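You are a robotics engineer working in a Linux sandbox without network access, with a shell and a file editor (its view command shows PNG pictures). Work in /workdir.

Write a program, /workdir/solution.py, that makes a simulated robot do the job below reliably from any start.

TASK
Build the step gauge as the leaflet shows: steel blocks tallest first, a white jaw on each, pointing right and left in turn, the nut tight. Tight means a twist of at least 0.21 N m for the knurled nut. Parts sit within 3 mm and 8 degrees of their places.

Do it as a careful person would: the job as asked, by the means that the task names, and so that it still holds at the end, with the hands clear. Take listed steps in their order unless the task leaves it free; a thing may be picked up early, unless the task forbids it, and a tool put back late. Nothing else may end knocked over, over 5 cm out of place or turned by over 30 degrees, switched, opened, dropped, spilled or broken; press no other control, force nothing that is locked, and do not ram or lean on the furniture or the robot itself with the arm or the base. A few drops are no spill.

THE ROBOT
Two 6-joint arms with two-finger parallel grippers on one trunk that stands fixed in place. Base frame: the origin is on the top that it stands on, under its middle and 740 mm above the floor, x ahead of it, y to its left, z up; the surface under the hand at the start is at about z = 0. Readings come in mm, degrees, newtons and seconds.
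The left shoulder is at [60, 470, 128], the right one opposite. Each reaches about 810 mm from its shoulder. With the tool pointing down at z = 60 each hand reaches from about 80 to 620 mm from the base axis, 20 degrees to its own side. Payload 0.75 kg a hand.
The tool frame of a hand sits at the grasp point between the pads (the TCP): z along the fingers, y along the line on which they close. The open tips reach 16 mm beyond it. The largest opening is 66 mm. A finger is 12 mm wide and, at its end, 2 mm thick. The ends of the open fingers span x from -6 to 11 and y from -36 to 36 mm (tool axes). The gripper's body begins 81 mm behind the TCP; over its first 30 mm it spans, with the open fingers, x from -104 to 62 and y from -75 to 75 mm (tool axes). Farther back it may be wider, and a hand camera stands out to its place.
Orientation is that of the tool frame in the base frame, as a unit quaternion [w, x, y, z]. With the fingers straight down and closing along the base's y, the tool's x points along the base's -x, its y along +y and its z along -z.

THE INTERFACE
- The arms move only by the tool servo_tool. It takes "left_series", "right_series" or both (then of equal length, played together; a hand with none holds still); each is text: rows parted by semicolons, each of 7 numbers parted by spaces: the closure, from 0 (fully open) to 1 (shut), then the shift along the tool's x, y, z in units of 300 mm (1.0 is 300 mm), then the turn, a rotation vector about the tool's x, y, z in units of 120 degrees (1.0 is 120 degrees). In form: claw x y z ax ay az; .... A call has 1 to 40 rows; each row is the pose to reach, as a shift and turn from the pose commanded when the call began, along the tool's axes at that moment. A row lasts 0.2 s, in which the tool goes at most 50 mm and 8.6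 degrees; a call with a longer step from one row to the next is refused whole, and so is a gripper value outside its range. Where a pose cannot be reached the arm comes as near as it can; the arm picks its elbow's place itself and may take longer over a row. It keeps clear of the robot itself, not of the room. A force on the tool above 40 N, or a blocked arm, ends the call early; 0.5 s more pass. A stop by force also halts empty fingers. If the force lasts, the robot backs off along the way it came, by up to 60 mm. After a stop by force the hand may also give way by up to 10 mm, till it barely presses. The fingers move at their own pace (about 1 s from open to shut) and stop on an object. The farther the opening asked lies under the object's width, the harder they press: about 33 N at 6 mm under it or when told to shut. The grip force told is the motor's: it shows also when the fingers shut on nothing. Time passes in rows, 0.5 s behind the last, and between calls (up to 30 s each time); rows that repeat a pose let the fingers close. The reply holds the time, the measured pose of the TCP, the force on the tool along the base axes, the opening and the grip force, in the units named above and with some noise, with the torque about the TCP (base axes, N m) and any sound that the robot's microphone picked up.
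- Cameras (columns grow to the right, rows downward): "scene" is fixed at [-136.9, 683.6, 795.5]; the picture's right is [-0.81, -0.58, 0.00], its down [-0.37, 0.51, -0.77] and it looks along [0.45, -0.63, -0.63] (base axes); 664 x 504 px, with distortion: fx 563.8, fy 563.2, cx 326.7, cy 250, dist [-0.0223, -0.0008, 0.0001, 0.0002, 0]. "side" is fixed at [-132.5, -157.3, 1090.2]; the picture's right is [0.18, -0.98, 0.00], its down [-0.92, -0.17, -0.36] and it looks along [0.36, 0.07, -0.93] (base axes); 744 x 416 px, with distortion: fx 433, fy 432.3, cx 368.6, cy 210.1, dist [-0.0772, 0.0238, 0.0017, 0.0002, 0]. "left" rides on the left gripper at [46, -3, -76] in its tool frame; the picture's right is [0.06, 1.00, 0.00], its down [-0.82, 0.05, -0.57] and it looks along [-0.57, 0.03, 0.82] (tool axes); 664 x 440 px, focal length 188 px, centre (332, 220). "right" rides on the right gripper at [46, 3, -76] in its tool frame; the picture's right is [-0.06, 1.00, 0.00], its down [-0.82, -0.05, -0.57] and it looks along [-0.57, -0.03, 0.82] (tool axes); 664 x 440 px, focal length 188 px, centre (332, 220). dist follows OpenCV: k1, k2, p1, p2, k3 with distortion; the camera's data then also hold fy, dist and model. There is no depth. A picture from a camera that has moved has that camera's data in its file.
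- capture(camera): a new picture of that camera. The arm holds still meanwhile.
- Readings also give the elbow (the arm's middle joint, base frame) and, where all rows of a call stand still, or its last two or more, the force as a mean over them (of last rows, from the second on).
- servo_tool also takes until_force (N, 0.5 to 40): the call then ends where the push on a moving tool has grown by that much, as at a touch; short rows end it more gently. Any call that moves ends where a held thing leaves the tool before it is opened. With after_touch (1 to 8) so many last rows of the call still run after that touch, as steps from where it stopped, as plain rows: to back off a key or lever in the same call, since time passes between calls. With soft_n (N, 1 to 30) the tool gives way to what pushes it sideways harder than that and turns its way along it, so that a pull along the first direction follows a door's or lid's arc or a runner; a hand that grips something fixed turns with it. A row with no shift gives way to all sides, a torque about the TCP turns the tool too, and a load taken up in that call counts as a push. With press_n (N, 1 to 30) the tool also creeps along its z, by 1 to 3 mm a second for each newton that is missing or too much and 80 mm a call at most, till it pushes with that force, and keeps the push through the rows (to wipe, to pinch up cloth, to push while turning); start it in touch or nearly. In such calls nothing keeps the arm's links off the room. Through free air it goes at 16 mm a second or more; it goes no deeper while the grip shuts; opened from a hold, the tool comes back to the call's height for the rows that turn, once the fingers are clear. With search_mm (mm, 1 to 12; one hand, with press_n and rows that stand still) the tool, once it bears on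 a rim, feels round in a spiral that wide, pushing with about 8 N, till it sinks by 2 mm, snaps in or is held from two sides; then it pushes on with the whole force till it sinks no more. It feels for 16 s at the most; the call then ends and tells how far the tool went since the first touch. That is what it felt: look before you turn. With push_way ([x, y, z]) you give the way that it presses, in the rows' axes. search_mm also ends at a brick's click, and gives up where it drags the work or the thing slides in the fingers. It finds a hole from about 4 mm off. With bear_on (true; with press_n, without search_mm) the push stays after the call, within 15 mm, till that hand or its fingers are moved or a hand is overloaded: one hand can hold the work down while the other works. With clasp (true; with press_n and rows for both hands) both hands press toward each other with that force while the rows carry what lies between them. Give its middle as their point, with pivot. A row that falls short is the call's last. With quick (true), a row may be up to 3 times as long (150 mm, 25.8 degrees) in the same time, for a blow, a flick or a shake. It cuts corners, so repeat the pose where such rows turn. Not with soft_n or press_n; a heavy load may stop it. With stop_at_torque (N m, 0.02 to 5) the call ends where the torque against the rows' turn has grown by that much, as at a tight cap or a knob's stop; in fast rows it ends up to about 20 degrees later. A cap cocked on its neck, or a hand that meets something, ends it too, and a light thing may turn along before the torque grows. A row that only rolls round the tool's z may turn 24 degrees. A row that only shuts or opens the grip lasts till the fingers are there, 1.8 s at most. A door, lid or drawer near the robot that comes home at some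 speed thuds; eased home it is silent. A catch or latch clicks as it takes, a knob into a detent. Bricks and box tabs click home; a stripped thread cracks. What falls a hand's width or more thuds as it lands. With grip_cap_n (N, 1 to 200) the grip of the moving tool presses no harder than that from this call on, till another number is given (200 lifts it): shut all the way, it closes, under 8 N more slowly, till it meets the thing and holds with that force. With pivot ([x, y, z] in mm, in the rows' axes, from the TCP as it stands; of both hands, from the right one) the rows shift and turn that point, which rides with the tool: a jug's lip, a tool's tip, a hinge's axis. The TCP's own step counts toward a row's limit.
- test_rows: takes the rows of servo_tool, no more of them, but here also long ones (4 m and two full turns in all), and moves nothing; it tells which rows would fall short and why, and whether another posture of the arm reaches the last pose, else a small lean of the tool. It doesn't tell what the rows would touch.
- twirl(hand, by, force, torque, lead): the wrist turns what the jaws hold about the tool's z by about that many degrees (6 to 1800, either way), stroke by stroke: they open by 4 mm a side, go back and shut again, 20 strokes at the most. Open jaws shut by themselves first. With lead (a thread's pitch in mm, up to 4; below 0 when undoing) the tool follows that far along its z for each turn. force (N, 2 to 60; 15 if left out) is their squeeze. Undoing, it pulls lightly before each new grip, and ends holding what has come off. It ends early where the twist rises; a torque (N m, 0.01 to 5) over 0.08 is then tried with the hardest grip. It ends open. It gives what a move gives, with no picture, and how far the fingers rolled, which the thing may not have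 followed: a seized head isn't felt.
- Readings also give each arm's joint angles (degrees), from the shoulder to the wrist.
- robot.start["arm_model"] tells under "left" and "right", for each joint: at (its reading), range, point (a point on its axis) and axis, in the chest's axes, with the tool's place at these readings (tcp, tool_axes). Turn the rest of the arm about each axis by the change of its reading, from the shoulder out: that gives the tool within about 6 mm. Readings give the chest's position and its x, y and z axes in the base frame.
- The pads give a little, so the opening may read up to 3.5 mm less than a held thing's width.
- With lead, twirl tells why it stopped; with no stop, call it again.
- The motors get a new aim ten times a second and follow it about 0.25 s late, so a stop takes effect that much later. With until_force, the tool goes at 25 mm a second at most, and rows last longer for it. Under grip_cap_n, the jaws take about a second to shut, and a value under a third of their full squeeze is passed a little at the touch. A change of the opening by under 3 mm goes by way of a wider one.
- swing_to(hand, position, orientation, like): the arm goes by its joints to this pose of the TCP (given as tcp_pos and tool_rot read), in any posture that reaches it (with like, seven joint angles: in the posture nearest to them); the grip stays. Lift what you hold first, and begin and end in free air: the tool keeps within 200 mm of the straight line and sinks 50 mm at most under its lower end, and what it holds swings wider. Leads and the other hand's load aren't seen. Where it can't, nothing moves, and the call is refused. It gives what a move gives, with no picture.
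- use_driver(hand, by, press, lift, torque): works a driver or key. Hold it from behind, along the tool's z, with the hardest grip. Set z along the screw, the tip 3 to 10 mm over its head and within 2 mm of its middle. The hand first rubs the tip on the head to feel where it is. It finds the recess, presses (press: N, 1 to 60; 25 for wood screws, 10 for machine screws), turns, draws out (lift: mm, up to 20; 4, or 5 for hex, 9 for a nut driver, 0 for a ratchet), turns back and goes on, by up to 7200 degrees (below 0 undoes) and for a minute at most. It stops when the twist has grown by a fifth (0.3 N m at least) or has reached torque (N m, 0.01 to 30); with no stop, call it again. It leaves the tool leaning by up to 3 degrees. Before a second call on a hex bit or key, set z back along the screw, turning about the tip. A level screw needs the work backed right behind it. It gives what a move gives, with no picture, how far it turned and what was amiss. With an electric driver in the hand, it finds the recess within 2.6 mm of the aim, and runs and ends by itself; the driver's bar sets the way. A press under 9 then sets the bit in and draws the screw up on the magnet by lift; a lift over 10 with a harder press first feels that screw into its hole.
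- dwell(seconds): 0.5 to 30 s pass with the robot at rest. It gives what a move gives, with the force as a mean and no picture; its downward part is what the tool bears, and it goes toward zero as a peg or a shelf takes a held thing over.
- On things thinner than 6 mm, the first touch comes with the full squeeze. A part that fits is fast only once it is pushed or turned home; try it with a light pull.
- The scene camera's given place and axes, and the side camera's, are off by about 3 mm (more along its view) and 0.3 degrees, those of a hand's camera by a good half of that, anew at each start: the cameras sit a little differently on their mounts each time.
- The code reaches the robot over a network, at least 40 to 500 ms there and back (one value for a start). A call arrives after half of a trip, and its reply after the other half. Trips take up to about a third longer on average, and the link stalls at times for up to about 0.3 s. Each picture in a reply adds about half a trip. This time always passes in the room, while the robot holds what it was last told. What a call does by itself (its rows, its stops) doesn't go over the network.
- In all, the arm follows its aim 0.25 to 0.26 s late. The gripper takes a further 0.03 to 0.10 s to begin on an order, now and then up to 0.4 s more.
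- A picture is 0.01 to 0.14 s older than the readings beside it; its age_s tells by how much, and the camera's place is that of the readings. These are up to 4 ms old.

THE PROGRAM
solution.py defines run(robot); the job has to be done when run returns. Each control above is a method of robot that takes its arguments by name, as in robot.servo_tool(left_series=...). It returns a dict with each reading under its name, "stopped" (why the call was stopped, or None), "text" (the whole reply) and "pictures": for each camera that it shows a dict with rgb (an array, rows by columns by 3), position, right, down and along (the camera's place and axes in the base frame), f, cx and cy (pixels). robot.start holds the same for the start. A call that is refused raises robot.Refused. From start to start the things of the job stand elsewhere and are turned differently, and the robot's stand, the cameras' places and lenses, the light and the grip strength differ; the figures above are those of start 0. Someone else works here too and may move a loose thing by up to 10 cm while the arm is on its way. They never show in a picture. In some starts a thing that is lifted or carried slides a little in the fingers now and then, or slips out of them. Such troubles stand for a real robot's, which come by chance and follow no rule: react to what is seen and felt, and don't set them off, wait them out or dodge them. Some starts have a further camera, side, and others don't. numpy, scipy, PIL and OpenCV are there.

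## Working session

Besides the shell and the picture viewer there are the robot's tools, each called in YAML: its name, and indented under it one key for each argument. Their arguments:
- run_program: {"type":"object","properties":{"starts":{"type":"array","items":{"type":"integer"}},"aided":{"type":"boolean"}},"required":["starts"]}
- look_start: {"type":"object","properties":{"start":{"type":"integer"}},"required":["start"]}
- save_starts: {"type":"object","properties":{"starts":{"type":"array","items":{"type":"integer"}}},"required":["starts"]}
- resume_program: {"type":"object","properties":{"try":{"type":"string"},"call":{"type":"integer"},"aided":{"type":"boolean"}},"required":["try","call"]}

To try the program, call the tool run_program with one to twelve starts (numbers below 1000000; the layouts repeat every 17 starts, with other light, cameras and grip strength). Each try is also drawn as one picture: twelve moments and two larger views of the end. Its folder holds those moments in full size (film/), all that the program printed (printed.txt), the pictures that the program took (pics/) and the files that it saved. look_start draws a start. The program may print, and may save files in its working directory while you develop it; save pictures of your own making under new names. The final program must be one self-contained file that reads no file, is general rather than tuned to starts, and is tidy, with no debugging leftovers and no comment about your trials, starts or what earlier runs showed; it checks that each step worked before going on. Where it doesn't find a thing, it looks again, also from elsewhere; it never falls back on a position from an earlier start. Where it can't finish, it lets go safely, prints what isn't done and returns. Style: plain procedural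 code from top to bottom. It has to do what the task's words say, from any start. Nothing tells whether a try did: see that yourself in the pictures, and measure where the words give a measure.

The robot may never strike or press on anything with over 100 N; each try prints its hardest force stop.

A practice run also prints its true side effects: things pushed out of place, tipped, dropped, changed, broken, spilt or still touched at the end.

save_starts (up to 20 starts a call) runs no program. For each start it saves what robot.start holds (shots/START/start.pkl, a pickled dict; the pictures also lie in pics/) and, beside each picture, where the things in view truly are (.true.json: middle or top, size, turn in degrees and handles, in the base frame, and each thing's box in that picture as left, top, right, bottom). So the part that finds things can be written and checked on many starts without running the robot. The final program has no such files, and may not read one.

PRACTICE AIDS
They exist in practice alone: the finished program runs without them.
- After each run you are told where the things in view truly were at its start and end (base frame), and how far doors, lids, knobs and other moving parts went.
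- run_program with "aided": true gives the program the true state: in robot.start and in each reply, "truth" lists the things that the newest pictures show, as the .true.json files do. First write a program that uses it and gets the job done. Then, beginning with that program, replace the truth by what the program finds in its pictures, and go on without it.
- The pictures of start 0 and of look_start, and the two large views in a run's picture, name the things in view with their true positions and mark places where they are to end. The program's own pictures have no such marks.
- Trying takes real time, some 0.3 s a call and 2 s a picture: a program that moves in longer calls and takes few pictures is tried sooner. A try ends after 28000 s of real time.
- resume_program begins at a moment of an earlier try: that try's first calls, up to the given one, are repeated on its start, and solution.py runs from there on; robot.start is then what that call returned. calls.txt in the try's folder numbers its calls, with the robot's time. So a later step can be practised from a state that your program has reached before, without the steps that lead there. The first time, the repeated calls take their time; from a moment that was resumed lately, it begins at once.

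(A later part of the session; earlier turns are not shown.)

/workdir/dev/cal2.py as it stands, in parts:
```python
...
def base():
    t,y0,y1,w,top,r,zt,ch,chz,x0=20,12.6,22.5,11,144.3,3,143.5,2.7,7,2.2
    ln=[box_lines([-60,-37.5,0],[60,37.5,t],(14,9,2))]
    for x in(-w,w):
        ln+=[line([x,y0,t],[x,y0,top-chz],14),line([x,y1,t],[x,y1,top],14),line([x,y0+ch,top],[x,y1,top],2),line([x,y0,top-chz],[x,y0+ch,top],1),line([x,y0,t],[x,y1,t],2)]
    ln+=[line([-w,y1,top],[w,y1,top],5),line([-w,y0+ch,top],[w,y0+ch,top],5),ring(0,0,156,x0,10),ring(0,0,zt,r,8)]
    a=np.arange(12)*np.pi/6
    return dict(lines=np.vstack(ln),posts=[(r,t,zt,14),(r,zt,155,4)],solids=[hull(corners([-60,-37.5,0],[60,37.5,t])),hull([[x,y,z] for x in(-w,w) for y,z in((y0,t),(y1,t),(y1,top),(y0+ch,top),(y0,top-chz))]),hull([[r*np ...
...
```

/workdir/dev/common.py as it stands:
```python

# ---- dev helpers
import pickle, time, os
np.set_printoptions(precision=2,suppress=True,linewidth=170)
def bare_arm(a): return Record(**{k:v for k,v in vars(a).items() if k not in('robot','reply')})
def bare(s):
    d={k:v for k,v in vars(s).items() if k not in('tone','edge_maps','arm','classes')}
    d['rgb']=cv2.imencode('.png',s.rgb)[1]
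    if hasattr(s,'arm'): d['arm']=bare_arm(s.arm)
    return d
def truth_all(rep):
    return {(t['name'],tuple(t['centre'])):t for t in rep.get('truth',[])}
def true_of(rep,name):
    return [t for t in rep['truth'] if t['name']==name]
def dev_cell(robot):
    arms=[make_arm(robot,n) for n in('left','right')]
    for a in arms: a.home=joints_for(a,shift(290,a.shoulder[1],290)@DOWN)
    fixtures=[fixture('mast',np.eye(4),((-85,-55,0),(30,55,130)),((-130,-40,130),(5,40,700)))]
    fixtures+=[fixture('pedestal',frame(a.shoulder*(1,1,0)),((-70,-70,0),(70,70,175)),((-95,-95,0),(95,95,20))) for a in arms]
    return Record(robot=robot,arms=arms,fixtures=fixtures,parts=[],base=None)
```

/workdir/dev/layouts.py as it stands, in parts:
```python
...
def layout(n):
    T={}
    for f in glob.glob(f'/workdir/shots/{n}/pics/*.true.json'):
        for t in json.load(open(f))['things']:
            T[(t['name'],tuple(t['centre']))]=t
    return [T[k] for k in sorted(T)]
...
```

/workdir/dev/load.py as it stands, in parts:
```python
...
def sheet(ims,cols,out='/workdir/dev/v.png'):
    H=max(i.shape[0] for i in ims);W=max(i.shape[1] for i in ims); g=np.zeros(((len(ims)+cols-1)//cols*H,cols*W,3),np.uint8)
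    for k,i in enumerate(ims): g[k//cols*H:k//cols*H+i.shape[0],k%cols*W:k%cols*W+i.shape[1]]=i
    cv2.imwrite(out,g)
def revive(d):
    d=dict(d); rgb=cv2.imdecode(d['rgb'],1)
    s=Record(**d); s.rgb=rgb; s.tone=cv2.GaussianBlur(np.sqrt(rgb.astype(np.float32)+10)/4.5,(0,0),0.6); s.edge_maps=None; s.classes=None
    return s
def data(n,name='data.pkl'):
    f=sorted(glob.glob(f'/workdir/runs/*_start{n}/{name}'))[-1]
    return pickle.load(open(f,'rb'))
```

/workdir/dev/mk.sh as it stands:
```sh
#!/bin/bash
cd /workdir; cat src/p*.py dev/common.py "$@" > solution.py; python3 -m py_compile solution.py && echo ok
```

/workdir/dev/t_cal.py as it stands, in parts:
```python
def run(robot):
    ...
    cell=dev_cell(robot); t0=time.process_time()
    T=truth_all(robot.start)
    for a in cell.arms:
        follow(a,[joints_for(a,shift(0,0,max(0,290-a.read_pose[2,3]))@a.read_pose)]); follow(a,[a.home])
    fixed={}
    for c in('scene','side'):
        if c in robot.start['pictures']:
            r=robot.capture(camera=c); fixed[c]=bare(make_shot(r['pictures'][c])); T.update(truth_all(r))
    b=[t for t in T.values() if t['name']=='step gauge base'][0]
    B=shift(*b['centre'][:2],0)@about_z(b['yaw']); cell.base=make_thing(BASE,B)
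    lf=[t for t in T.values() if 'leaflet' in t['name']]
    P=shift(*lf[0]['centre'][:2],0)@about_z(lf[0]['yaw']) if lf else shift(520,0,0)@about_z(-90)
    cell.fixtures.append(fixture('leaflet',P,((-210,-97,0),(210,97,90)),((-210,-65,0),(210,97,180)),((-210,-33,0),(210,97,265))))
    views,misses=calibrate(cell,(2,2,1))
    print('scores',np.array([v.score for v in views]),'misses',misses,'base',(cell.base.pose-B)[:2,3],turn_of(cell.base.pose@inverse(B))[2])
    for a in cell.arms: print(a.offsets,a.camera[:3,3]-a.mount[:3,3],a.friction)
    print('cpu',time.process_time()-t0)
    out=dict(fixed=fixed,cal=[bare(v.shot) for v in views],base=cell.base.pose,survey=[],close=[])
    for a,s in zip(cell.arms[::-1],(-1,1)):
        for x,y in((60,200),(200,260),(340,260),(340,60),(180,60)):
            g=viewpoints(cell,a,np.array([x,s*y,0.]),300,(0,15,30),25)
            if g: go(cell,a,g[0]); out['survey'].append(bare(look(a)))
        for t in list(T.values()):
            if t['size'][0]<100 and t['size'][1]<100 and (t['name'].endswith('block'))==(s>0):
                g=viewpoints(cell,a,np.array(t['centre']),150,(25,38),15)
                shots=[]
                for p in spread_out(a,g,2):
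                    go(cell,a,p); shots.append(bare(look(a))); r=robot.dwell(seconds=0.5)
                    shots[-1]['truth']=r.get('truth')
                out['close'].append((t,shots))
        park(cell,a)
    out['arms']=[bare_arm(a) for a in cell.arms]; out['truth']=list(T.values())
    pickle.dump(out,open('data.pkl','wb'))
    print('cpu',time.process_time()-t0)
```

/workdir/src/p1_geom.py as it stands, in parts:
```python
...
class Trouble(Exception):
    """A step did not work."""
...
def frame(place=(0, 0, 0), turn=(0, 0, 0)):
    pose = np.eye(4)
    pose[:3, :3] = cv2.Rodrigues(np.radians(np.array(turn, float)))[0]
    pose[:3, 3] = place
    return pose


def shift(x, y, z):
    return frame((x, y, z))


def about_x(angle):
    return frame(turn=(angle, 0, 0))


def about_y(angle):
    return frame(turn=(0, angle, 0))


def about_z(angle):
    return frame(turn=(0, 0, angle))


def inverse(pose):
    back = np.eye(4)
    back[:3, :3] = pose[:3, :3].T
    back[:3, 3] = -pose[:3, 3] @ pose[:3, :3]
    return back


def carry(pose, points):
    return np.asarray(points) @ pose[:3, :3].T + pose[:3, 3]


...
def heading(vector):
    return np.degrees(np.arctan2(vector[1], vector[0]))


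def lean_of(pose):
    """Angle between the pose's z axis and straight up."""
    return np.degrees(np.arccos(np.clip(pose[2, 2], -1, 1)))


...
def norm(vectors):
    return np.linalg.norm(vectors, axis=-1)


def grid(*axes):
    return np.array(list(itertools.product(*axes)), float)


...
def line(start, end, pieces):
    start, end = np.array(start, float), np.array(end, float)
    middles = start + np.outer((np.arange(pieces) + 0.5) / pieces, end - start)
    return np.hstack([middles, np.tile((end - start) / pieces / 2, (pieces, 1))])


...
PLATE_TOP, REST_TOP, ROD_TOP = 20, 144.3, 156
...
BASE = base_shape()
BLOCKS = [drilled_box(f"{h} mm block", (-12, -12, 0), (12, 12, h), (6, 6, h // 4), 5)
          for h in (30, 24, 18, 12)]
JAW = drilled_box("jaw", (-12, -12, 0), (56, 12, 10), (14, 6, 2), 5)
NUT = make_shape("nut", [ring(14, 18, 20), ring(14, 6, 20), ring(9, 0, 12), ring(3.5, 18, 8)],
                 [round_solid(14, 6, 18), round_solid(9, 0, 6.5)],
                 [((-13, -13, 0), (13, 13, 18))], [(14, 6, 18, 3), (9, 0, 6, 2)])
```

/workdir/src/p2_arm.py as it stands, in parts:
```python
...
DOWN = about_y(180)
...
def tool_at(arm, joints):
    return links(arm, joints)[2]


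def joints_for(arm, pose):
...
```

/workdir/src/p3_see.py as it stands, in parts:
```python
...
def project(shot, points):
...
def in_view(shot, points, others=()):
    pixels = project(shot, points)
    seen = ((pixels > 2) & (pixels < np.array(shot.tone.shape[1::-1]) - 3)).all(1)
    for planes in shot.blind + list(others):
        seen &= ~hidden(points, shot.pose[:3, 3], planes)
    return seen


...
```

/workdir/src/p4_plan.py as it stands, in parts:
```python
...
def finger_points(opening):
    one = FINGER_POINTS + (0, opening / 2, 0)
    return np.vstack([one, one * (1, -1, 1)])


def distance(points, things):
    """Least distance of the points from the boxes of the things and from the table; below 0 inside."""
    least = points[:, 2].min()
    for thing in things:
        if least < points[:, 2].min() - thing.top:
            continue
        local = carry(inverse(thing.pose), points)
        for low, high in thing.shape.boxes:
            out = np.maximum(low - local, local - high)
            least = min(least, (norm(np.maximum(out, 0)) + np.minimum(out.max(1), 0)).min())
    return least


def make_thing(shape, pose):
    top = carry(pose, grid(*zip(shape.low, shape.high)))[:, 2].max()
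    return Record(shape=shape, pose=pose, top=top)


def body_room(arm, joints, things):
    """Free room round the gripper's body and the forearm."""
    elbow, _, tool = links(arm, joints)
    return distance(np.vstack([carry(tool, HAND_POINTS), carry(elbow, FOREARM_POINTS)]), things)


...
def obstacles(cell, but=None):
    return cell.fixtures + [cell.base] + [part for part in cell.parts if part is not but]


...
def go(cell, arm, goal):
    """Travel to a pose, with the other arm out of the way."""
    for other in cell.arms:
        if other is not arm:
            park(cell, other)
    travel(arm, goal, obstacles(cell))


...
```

View /workdir/dev/v.png

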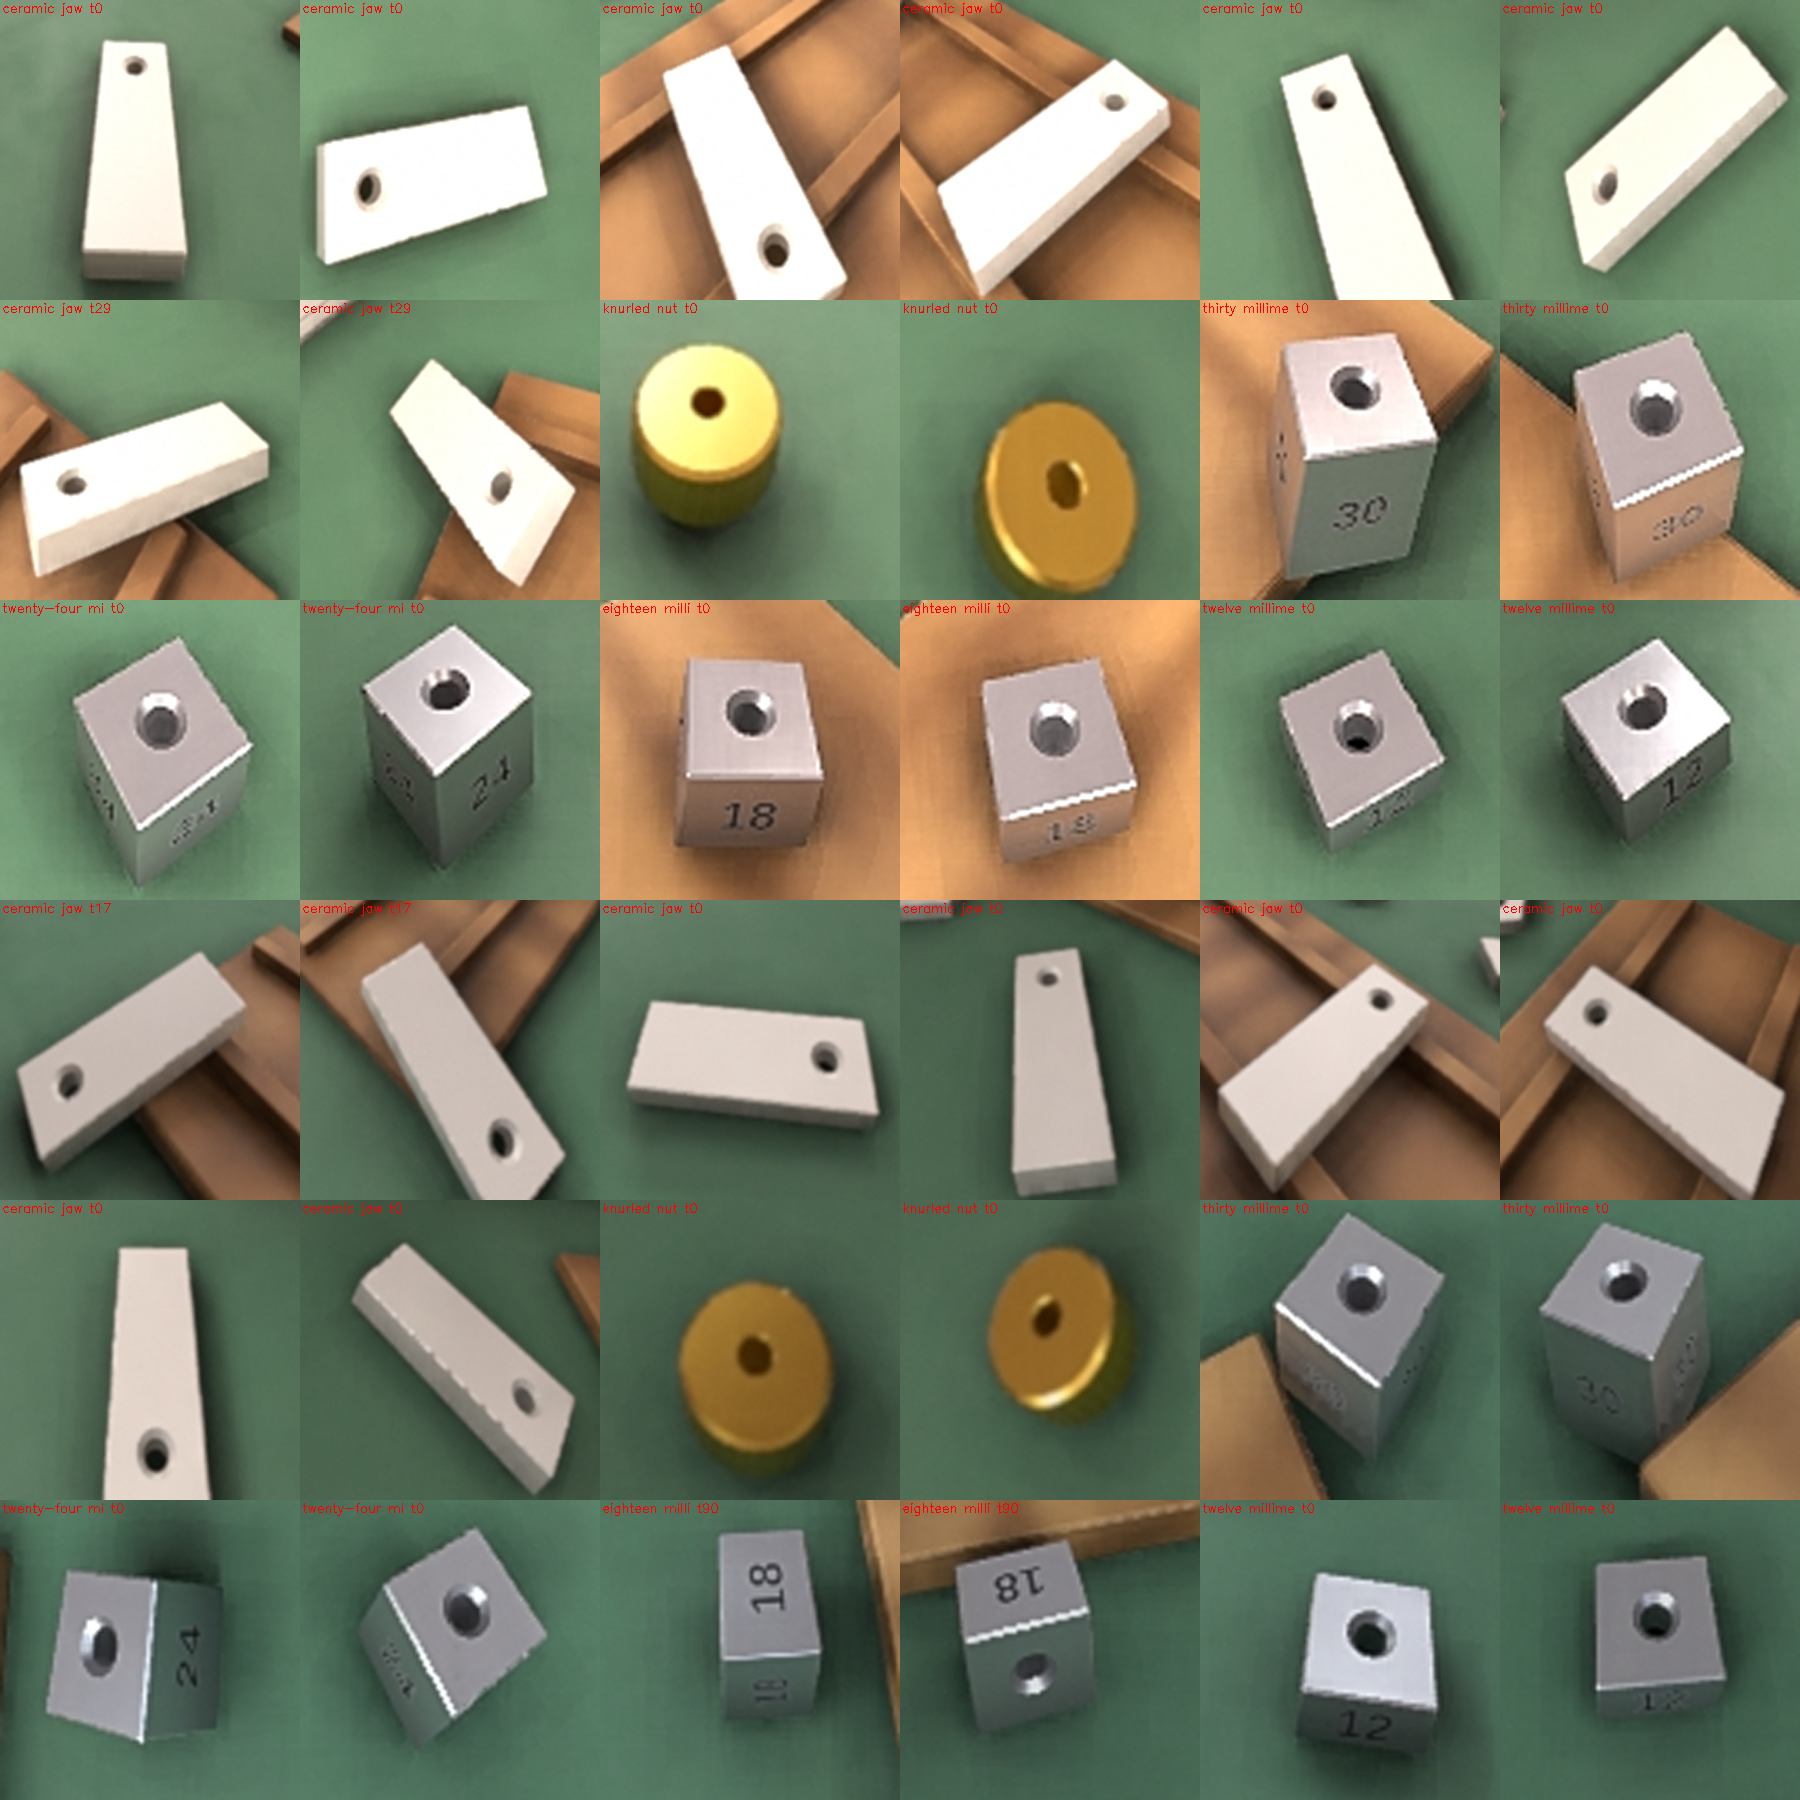

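```bash
cd /workdir && cat > src/p7_grip.py <<'E'


# ---------------------------------------------------------------- grips
# A grip is the tool's pose in the part's frame; the fingers close along the part's y.

HOVER = ROD_TOP + 22


def grip_at(along, up, lean, flip, pad=4):
    """The fingertips lie at (along, 0, up), and the hand leans toward the part's +x."""
    return shift(along, 0, up) @ about_y(lean) @ about_z(180 * flip) @ DOWN @ shift(-pad, 0, -15.3)


def grips_of(shape):
    """All grips for a shape, each with a cost."""
    if shape is NUT:
        return [(grip_at(0, 5, lean, 1, 0), abs(lean) * 2) for lean in (0, 20, -20)]
    if shape is JAW:
        choices = [(22, 30, 1), (26, 20, 0), (32, 10, 2), (41, 0, 3), (46, -12, 9), (18, 42, 6),
                   (22, 0, 0), (22, -25, 2), (8, 0, 4), (2, -20, 6)]
        return [(grip_at(along, 1.8 + 5.2 * abs(np.sin(np.radians(lean))) + rise, lean, flip), cost + 5 * rise)
                for along, lean, cost in choices for flip in (0, 1) for rise in (0, 2.5)]
    grips = []
    for lean, cost in ((32, 0), (20, 3), (45, 3), (60, 10), (0, 8)):
        up = max(shape.height - 16, 1.8 + 5.2 * np.sin(np.radians(lean)))
        along = -min(4, (shape.height - up) / 2 * np.tan(np.radians(lean)))
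        grips += [(grip_at(along, up, lean, flip), cost + 6 * (1 - flip)) for flip in (0, 1)]
    return grips


def symmetries(shape):
    if shape is NUT:
        return [about_z(angle) for angle in range(0, 360, 20)]
    over = shift(0, 0, shape.height) @ about_x(180)
    spins = [np.eye(4)] if shape is JAW else [about_z(angle) for angle in range(0, 360, 90)]
    return spins + [over @ spin for spin in spins]


def way_out(tool):
    """Straight up, as nearly as the plane between the fingers allows."""
    way = np.array([0, 0, 1]) - tool[2, 1] * tool[:3, 1]
    return way / norm(way)


def table_cost(arm, tool, things, shape):
    """Cost of gripping or releasing a part on the table with this pose, and the opening to use."""
    if tool[2, 2] > -0.55:
        return np.inf, None
    stops = [joints_for(arm, frame(way_out(tool) * rise) @ tool) for rise in (0, 12, 40)]
    reach = min(map(joint_room, stops))
    if reach < 3 or abs(stops[0][5] - stops[2][5]) > 90:
        return np.inf, None
    body = min(body_room(arm, joints, things) for joints in stops)
    if body < 6:
        return np.inf, None
    for gap, cost in ((9, 0), (6, 3), (3.5, 10)):
        opening = 2 * (shape.high[1] + gap)
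        rooms = [distance(carry(tool_at(arm, joints), finger_points(wide)), things)
                 for joints, wide in ((stops[0], opening), (stops[0], 2 * shape.high[1]), (stops[1], opening))]
        if min(rooms) > 0.7:
            return cost + 40 / reach + 80 / body + 0.04 * max(0, lean_of(tool @ DOWN) - 30) ** 1.5, opening
    return np.inf, None


def rod_cost(arm, tool, things, shape, seat):
    """Cost of bringing a part down the rod to this tool pose, and how far above it the hand must let go."""
    top = joints_for(arm, shift(0, 0, HOVER - seat) @ tool)
    for drop in (0, 6, 12, 18, 24, 30)[:1 if shape in (JAW, NUT) else 6]:
        stops = [joints_for(arm, shift(0, 0, rise) @ tool) for rise in np.linspace(drop, max(drop, ROD_TOP - seat), 4)]
        reach = min(map(joint_room, stops + [top]))
        if reach < 3 or abs(stops[0][5] - top[5]) > 90:
            break
        body = min(body_room(arm, joints, things) for joints in stops)
        fingers = min(distance(carry(tool_at(arm, joints), finger_points(wide)), things)
                      for joints in stops for wide in (2 * shape.high[1], 2 * shape.high[1] + 12))
        if body > 5 and fingers > 0.7:
            return 80 / reach + 60 / body + 6 / fingers + 3 * drop, drop
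    return np.inf, None


def seats_of(cell, shape, level):
    """Where a part is to end; the nut may come at any angle."""
    if shape is NUT:
        return [cell.base.pose @ shift(0, 0, level) @ spin for spin in symmetries(NUT)]
    jaws = sum(part.shape is JAW for part in cell.built)
    return [cell.base.pose @ shift(0, 0, level) @ about_z(180 * jaws if shape is JAW else -90)]
E
sed -i 's/return cell.fixtures + \[cell.base\] + \[part/return cell.fixtures + [cell.base] + cell.built + [part/' src/p4_plan.py
sed -i 's/parts=\[\],base=None/parts=[],built=[],base=None/' dev/common.py
python3 - <<'E'
s=open('/workdir/src/p7_grip.py').read()
s=s.replace("[:1 if shape in (JAW, NUT) else 6]","[:1 if shape is JAW or shape is NUT else 6]")
open('/workdir/src/p7_grip.py','w').write(s)
E
cat > dev/plan1.py <<'E'
exec(open('/workdir/dev/load.py').read()); exec(open('/workdir/dev/common.py').read())
sys.path.insert(0,'/workdir'); from dev.layouts import layout
for n in map(int,sys.argv[1:]):
    st=pickle.load(open(f'shots/{n}/start.pkl','rb')); cell=dev_cell(Record(start=st))
    b=[t for t in layout(n) if t['name']=='step gauge base'][0]; cell.base=make_thing(BASE,shift(*b['centre'][:2],0)@about_z(b['yaw']))
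    level=20; print('layout',n); t0=time.time()
    for shape in [BLOCKS[0],JAW,BLOCKS[1],JAW,BLOCKS[2],JAW,BLOCKS[3],JAW,NUT]:
        out=[]
        for arm in cell.arms:
            for k,(g,c) in enumerate(grips_of(shape)):
                for seat in seats_of(cell,shape,level):
                    cost,drop=rod_cost(arm,seat@g,obstacles(cell),shape,level)
                    if cost<1e9: out.append((cost+c,arm.name[0],round(heading((g[2,2]*-1,g[0,2]*-1))),round(carry(g,(4,0,15.3))[0]),int(g[0,0]>0),drop))
        out.sort(); print(' ',shape.name,len(out),' '.join('%s%d/%d/f%d/d%d:%.0f'%(*o[1:],o[0]) for o in out[:7]))
        cell.built.append(make_thing(shape,seats_of(cell,shape,level)[0])); level+=shape.height
    print(time.time()-t0)
E
OMP_NUM_THREADS=1 python3 dev/plan1.py 0 4 15
```

```text
layout 0
  30 mm block 4 r32/-4/f1/d0:12 r45/-4/f1/d0:24 r45/-4/f0/d0:33 r20/-3/f1/d12:50
  jaw 14 r20/26/f1/d0:8 r10/32/f1/d0:11 r30/22/f1/d0:11 r30/22/f0/d0:17 r0/41/f1/d0:19 r20/26/f1/d0:20 r10/32/f1/d0:23
  24 mm block 7 r32/-4/f1/d0:8 r20/-3/f1/d0:12 r45/-4/f1/d0:19 r32/-4/f0/d0:22 r0/0/f1/d0:25 r45/-4/f0/d0:28 r20/-3/f0/d12:63
  jaw 42 r20/26/f1/d0:4 l20/26/f1/d0:5 r20/26/f0/d0:5 r30/22/f1/d0:5 l30/22/f1/d0:5 l20/26/f0/d0:6 r30/22/f0/d0:6
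  18 mm block 7 r32/-4/f1/d0:8 r20/-3/f1/d0:10 r45/-4/f1/d0:16 r32/-4/f0/d0:18 r0/0/f1/d0:19 r45/-4/f0/d0:24 r20/-3/f0/d0:26
  jaw 24 r20/26/f1/d0:7 r20/26/f0/d0:7 r10/32/f1/d0:7 r0/41/f1/d0:8 r10/32/f0/d0:8 r0/41/f0/d0:8 r30/22/f1/d0:10
  12 mm block 7 r32/-2/f1/d0:7 r20/-2/f1/d0:10 r45/-3/f1/d0:14 r32/-2/f0/d0:17 r0/0/f1/d0:17 r45/-3/f0/d0:21 r20/-2/f0/d0:25
  jaw 52 r20/26/f1/d0:4 r20/26/f0/d0:4 l20/26/f1/d0:4 l20/26/f0/d0:4 r30/22/f1/d0:5 l30/22/f1/d0:5 r0/22/f0/d0:5
  nut 45 r0/4/f1/d0:5 r0/4/f1/d0:5 r0/4/f1/d0:5 r0/4/f1/d0:5 r0/4/f1/d0:6 r0/4/f1/d0:8 r0/4/f1/d0:8
3.318120241165161
layout 4
  30 mm block 7 r32/-4/f1/d0:8 r45/-4/f1/d0:9 r60/-4/f1/d0:17 r45/-4/f0/d0:18 r60/-4/f0/d6:47 r20/-3/f1/d12:50 l20/-3/f1/d12:57
  jaw 14 l20/26/f1/d0:5 l30/22/f1/d0:5 l10/32/f1/d0:9 l30/22/f0/d0:11 l42/18/f1/d0:11 l42/18/f0/d0:12 l20/26/f1/d0:17
  24 mm block 14 r32/-4/f1/d0:6 r45/-4/f1/d0:8 r20/-3/f1/d0:12 r60/-4/f1/d0:16 r45/-4/f0/d0:16 l20/-3/f1/d0:17 r32/-4/f0/d0:18
  jaw 36 r20/26/f1/d0:5 r10/32/f1/d0:7 r20/26/f0/d0:8 l10/32/f1/d0:8 l20/26/f1/d0:8 l0/41/f1/d0:9 r0/41/f1/d0:9
  18 mm block 14 r32/-4/f1/d0:7 r45/-4/f1/d0:10 r20/-3/f1/d0:11 r32/-4/f0/d0:14 l20/-3/f1/d0:16 r45/-4/f0/d0:17 r60/-4/f1/d0:17
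  jaw 28 l20/26/f1/d0:3 l20/26/f0/d0:4 l30/22/f1/d0:4 l30/22/f0/d0:5 l10/32/f1/d0:6 l10/32/f0/d0:6 l0/41/f1/d0:7
  12 mm block 14 r32/-2/f1/d0:7 r45/-3/f1/d0:9 r20/-2/f1/d0:10 r32/-2/f0/d0:13 l20/-2/f1/d0:15 r45/-3/f0/d0:16 r20/-2/f0/d0:17
  jaw 48 r20/26/f1/d0:5 l0/22/f1/d0:5 l0/22/f0/d0:6 r10/32/f1/d0:6 r0/22/f0/d0:7 l0/41/f1/d0:7 l10/32/f1/d0:7
  nut 65 l0/4/f1/d0:5 l0/4/f1/d0:5 l0/4/f1/d0:5 l0/4/f1/d0:5 l0/4/f1/d0:5 l0/4/f1/d0:5 l0/4/f1/d0:7
3.730166435241699
layout 15
  30 mm block 6 r32/-4/f1/d0:9 r45/-4/f1/d0:9 r60/-4/f1/d0:17 r45/-4/f0/d0:19 r60/-4/f0/d6:47 r20/-3/f1/d12:50
  jaw 0 
  24 mm block 10 r32/-4/f1/d0:6 r45/-4/f1/d0:8 r20/-3/f1/d0:12 r60/-4/f1/d0:16 r45/-4/f0/d0:17 r32/-4/f0/d0:18 r60/-4/f0/d0:23
  jaw 22 r20/26/f1/d0:4 r30/22/f1/d0:6 r10/32/f1/d0:6 r0/41/f1/d0:9 r30/22/f0/d0:9 r20/26/f0/d0:11 r42/18/f1/d0:16
  18 mm block 10 r32/-4/f1/d0:7 r45/-4/f1/d0:10 r20/-3/f1/d0:11 r32/-4/f0/d0:14 r60/-4/f1/d0:17 r45/-4/f0/d0:17 r20/-3/f0/d0:18
  jaw 4 r-12/46/f0/d0:15 r-12/46/f0/d0:27 r-12/46/f1/d0:34 r-12/46/f1/d0:47
  12 mm block 10 r32/-2/f1/d0:7 r45/-3/f1/d0:10 r20/-2/f1/d0:10 r32/-2/f0/d0:13 r45/-3/f0/d0:16 r60/-4/f1/d0:17 r20/-2/f0/d0:17
  jaw 28 r20/26/f1/d0:3 r10/32/f1/d0:5 r30/22/f1/d0:5 r0/22/f1/d0:6 r0/41/f1/d0:7 r30/22/f0/d0:8 r20/26/f0/d0:10
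  nut 41 r0/4/f1/d0:6 r0/4/f1/d0:6 r0/4/f1/d0:6 r0/4/f1/d0:6 r0/4/f1/d0:6 r0/4/f1/d0:6 r0/4/f1/d0:6
2.3881421089172363
```

```bash
cd /workdir && cat >> src/p7_grip.py <<'E'


def cheapest(options, count=1):
    return sorted((option for option in options if option.cost < np.inf), key=lambda option: option.cost)[:count]


def rod_options(cell, shape, things):
    """The arms and grips with which the next part can go onto the rod."""
    level, options = stack_top(cell), []
    for arm, (kind, (grip, cost)) in itertools.product(cell.arms, enumerate(grips_of(shape))):
        for seat in seats_of(cell, shape, level):
            more, drop = rod_cost(arm, seat @ grip, things, shape, level)
            options.append(Record(arm=arm, kind=kind, grip=grip, seat=seat, drop=drop, cost=cost + more))
    best = {}
    for option in cheapest(options, None):
        best.setdefault((option.arm.name, option.kind), option)
    return best


def pick_options(cell, part, things):
    options = []
    for arm, (kind, (grip, cost)) in itertools.product(cell.arms, enumerate(grips_of(part.shape))):
        for symmetry in symmetries(part.shape):
            more, opening = table_cost(arm, part.pose @ symmetry @ grip, things, part.shape)
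            options.append(Record(arm=arm, kind=kind, grip=grip, symmetry=symmetry, opening=opening, cost=cost + more))
    return cheapest(options, None)


def stack_top(cell):
    return PLATE_TOP + sum(part.shape.height for part in cell.built)


def relay_plan(cell, part, things, picks, rods):
    """A free spot where one grip can set the part down and one that suits the rod can take it up."""
    shape, plans = part.shape, []
    puts = list({(pick.arm.name, pick.kind): pick for pick in picks[::-1]}.values())
    puts, takes = cheapest(puts, 6), cheapest(rods.values(), 6)
    middle = (part.pose[:3, 3] + cell.base.pose[:3, 3]) / 2
    spots = grid(np.arange(90, 421, 30), np.arange(-300, 301, 30), [0])
    rooms = np.array([distance(spot[None] + (0, 0, 60), things) for spot in spots * 1.0]) if False else np.array(
        [min(distance(spot[None], [thing], table=False) for thing in things) for spot in spots])
    order = np.argsort(np.abs(spots[:, 1]) + 0.5 * norm(spots - middle) - 2 * np.minimum(rooms, 90))
    for spot in spots[order][rooms[order] > norm(shape.high[:2] - shape.middle[:2]) + 12][:40]:
        for angle in range(0, 360, 30):
            pose = frame(spot, (0, 0, angle)) @ frame(-shape.middle * (1, 1, 0))
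            put = cheapest(Record(pick=pick, cost=pick.cost + table_cost(pick.arm, pose @ pick.grip, things, shape)[0])
                           for pick in puts)
            if put:
                spins = symmetries(shape)[::3] if shape is NUT else symmetries(shape)[:len(symmetries(shape)) // 2]
                take = min(rod.cost + table_cost(rod.arm, pose @ spin @ rod.grip, things, shape)[0]
                           for rod in takes for spin in spins)
                plans.append(Record(pick=put[0].pick, spot=pose, rod=None, cost=put[0].cost + min(take, 500)))
        if sum(plan.cost < 500 for plan in plans) > 8:
            break
    return cheapest(plans)


def plan_for(cell, part):
    """How to get a part a step nearer: straight onto the rod, or by way of a spot on the table."""
    things = obstacles(cell, but=part)
    rods, picks = rod_options(cell, part.shape, things), pick_options(cell, part, things)
    if not rods or not picks:
        raise Trouble(f"no way to handle the {part.shape.name}")
    plans = cheapest(Record(pick=pick, rod=rods[pick.arm.name, pick.kind], spot=None,
                            cost=pick.cost + rods[pick.arm.name, pick.kind].cost)
                     for pick in picks if (pick.arm.name, pick.kind) in rods)
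    if not plans or plans[0].cost > cheapest(rods.values())[0].cost + 40:
        relays = relay_plan(cell, part, things, picks, rods)
        plans = plans if plans and (not relays or plans[0].cost < relays[0].cost + 5) else relays
    if not plans:
        raise Trouble(f"no way to bring the {part.shape.name} to the rod")
    return plans[0]
E
python3 - <<'E'
s=open('/workdir/src/p7_grip.py').read()
s=s.replace("""    rooms = np.array([distance(spot[None] + (0, 0, 60), things) for spot in spots * 1.0]) if False else np.array(
        [min(distance(spot[None], [thing], table=False) for thing in things) for spot in spots])
""","""    rooms = np.min([gaps(spots, thing) for thing in things], 0)
""")
open('/workdir/src/p7_grip.py','w').write(s)
s=open('/workdir/src/p4_plan.py').read()
a=s.index('def distance(');b=s.index('def make_thing')
s=s[:a]+'''def gaps(points, thing):
    """Distance of each point from a thing's boxes; below 0 inside."""
    local = carry(inverse(thing.pose), points)
    outs = [np.maximum(low - local, local - high) for low, high in thing.shape.boxes]
    return np.min([norm(np.maximum(out, 0)) + np.minimum(out.max(1), 0) for out in outs], 0)


def distance(points, things):
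    """Least distance of the points from the things and from the table."""
    least = points[:, 2].min()
    low, high = points.min(0), points.max(0)
    for thing in things:
        if max((thing.low - high).max(), (low - thing.high).max()) < max(least, 0):
            least = min(least, gaps(points, thing).min())
    return least


'''+s[b:]
s=s.replace('''    top = carry(pose, grid(*zip(shape.low, shape.high)))[:, 2].max()
    return Record(shape=shape, pose=pose, top=top)
''','''    thing = Record(shape=shape)
    move_thing(thing, pose)
    return thing


def move_thing(thing, pose):
    corners = carry(pose, grid(*zip(thing.shape.low, thing.shape.high)))
    thing.pose, thing.low, thing.high, thing.middle = pose, corners.min(0), corners.max(0), corners.mean(0)
''')
open('/workdir/src/p4_plan.py','w').write(s)
E
cat > dev/meas1.py <<'E'
exec(open('/workdir/dev/load.py').read())
# rectified top views of things at a given height
def rect(s,pose,x0,x1,y0,y1,sc):
    X,Y=np.meshgrid(np.arange(x0,x1,1/sc),np.arange(y1,y0,-1/sc))
    p=project(s,carry(pose,np.stack([X,Y,0*X],-1).reshape(-1,3))).reshape(*X.shape,2).astype(np.float32)
    im=cv2.remap(s.rgb[:,:,::-1],p,None,cv2.INTER_CUBIC)
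    for x in np.arange(np.ceil(x0/10)*10,x1,10): cv2.line(im,(int((x-x0)*sc),0),(int((x-x0)*sc),6 if x else 14),(0,0,255),1)
    for y in np.arange(np.ceil(y0/10)*10,y1,10): cv2.line(im,(0,int((y1-y)*sc)),(6 if y else 14,int((y1-y)*sc)),(0,0,255),1)
    return im
if __name__=='__main__':
  ims=[]
  for n in (0,4):
    D=data(n); jb=[t for t in D['truth'] if t['name']=='jaw board'][0]
    P=shift(*jb['centre'][:2],16)@about_z(jb['yaw'])
    S=[revive(d) for t,sh in D['close'] for d in sh]+[revive(d) for d in D['survey']]
    S.sort(key=lambda s:-in_view(s,carry(P,grid((-50,0,50),(-95,-50,0,50,95),[0]))).sum()+norm(s.pose[:3,3]-P[:3,3])/100)
    for s in S[:2]: ims.append(rect(s,P,-65,65,-110,110,3.6))
  sheet(ims,4)
E
python3 dev/meas1.py
```

```text
(no output)
```

View /workdir/dev/v.png

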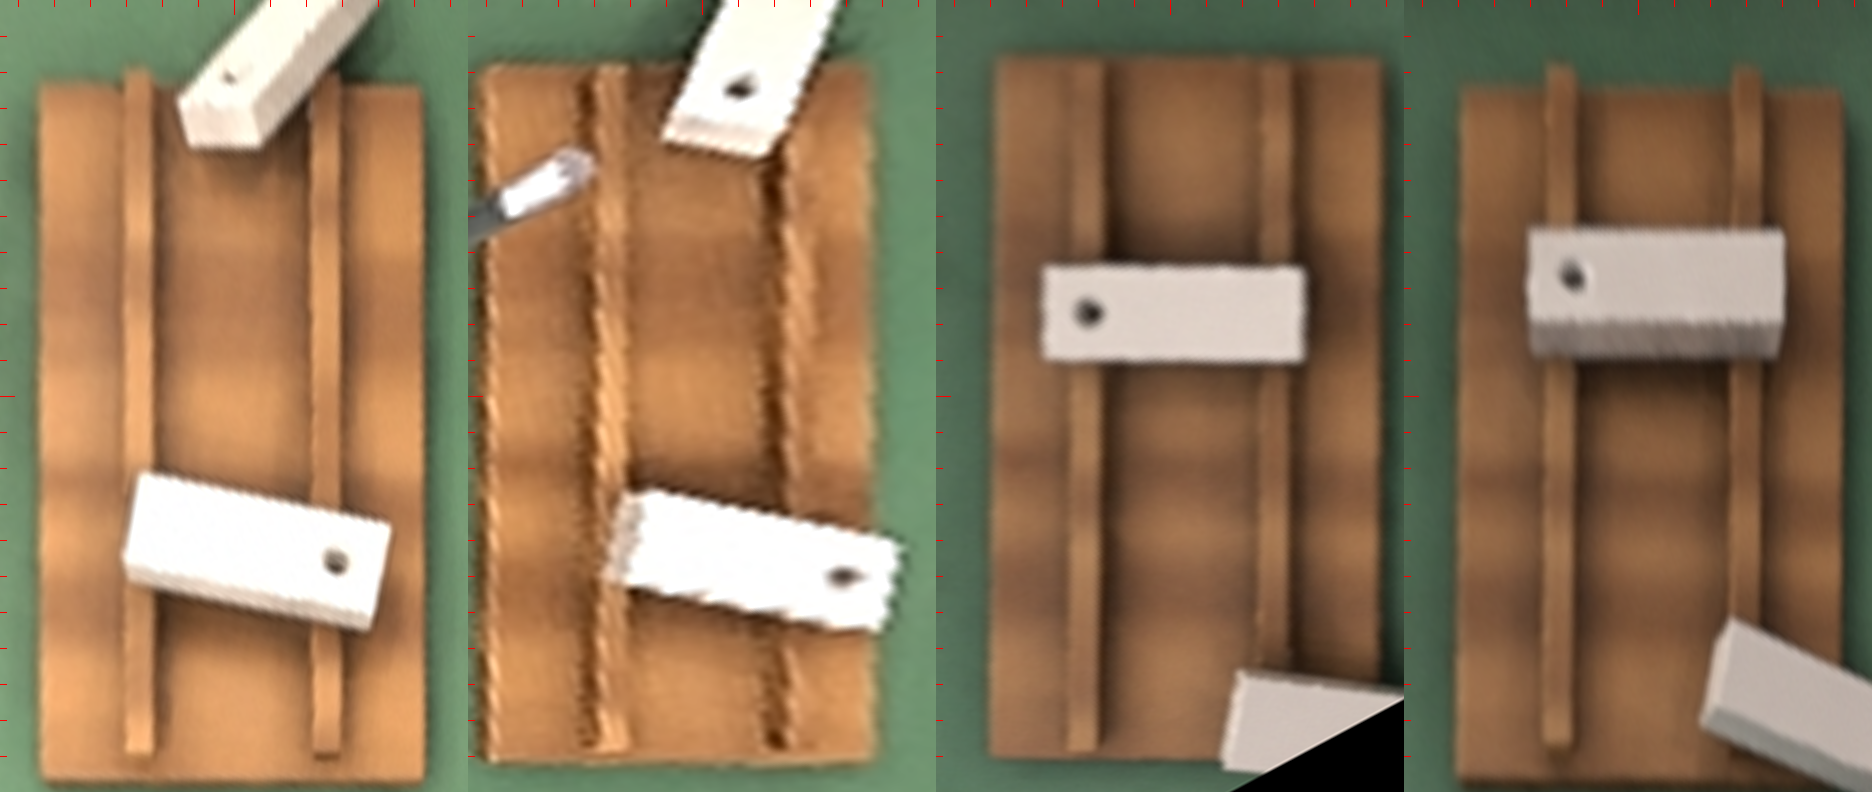

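```bash
cd /workdir && sed -i 's/(25,38),15)/(25,38),15)/; s/; r=robot.dwell(seconds=0.5)//; /shots\[-1\]\[.truth.\]/d; /os.path.exists/d' dev/t_cal.py && python3 - <<'E'
s=open('/workdir/dev/t_cal.py').read()
s=s.replace("    b=[t for t in T.values() if t['name']=='step gauge base'][0]\n","""    import sys; sys.path.insert(0,'/workdir'); from dev.layouts import layout
    for n in range(17):
        L={(t['name'],tuple(t['centre'])):t for t in layout(n)}
        if sum(k in L for k in T)>=len(T)/2: T=L; print('layout',n); break
    b=[t for t in T.values() if t['name']=='step gauge base'][0]
""")
s=s.replace("                out['close'].append((t,shots))","                out['close'].append((t,shots))")
s=s.replace("    out['arms']=","    out['end']=robot.dwell(seconds=0.5).get('truth'); out['arms']=")
open('/workdir/dev/t_cal.py','w').write(s)
E
dev/mk.sh dev/t_cal.py
```

```text
ok
```

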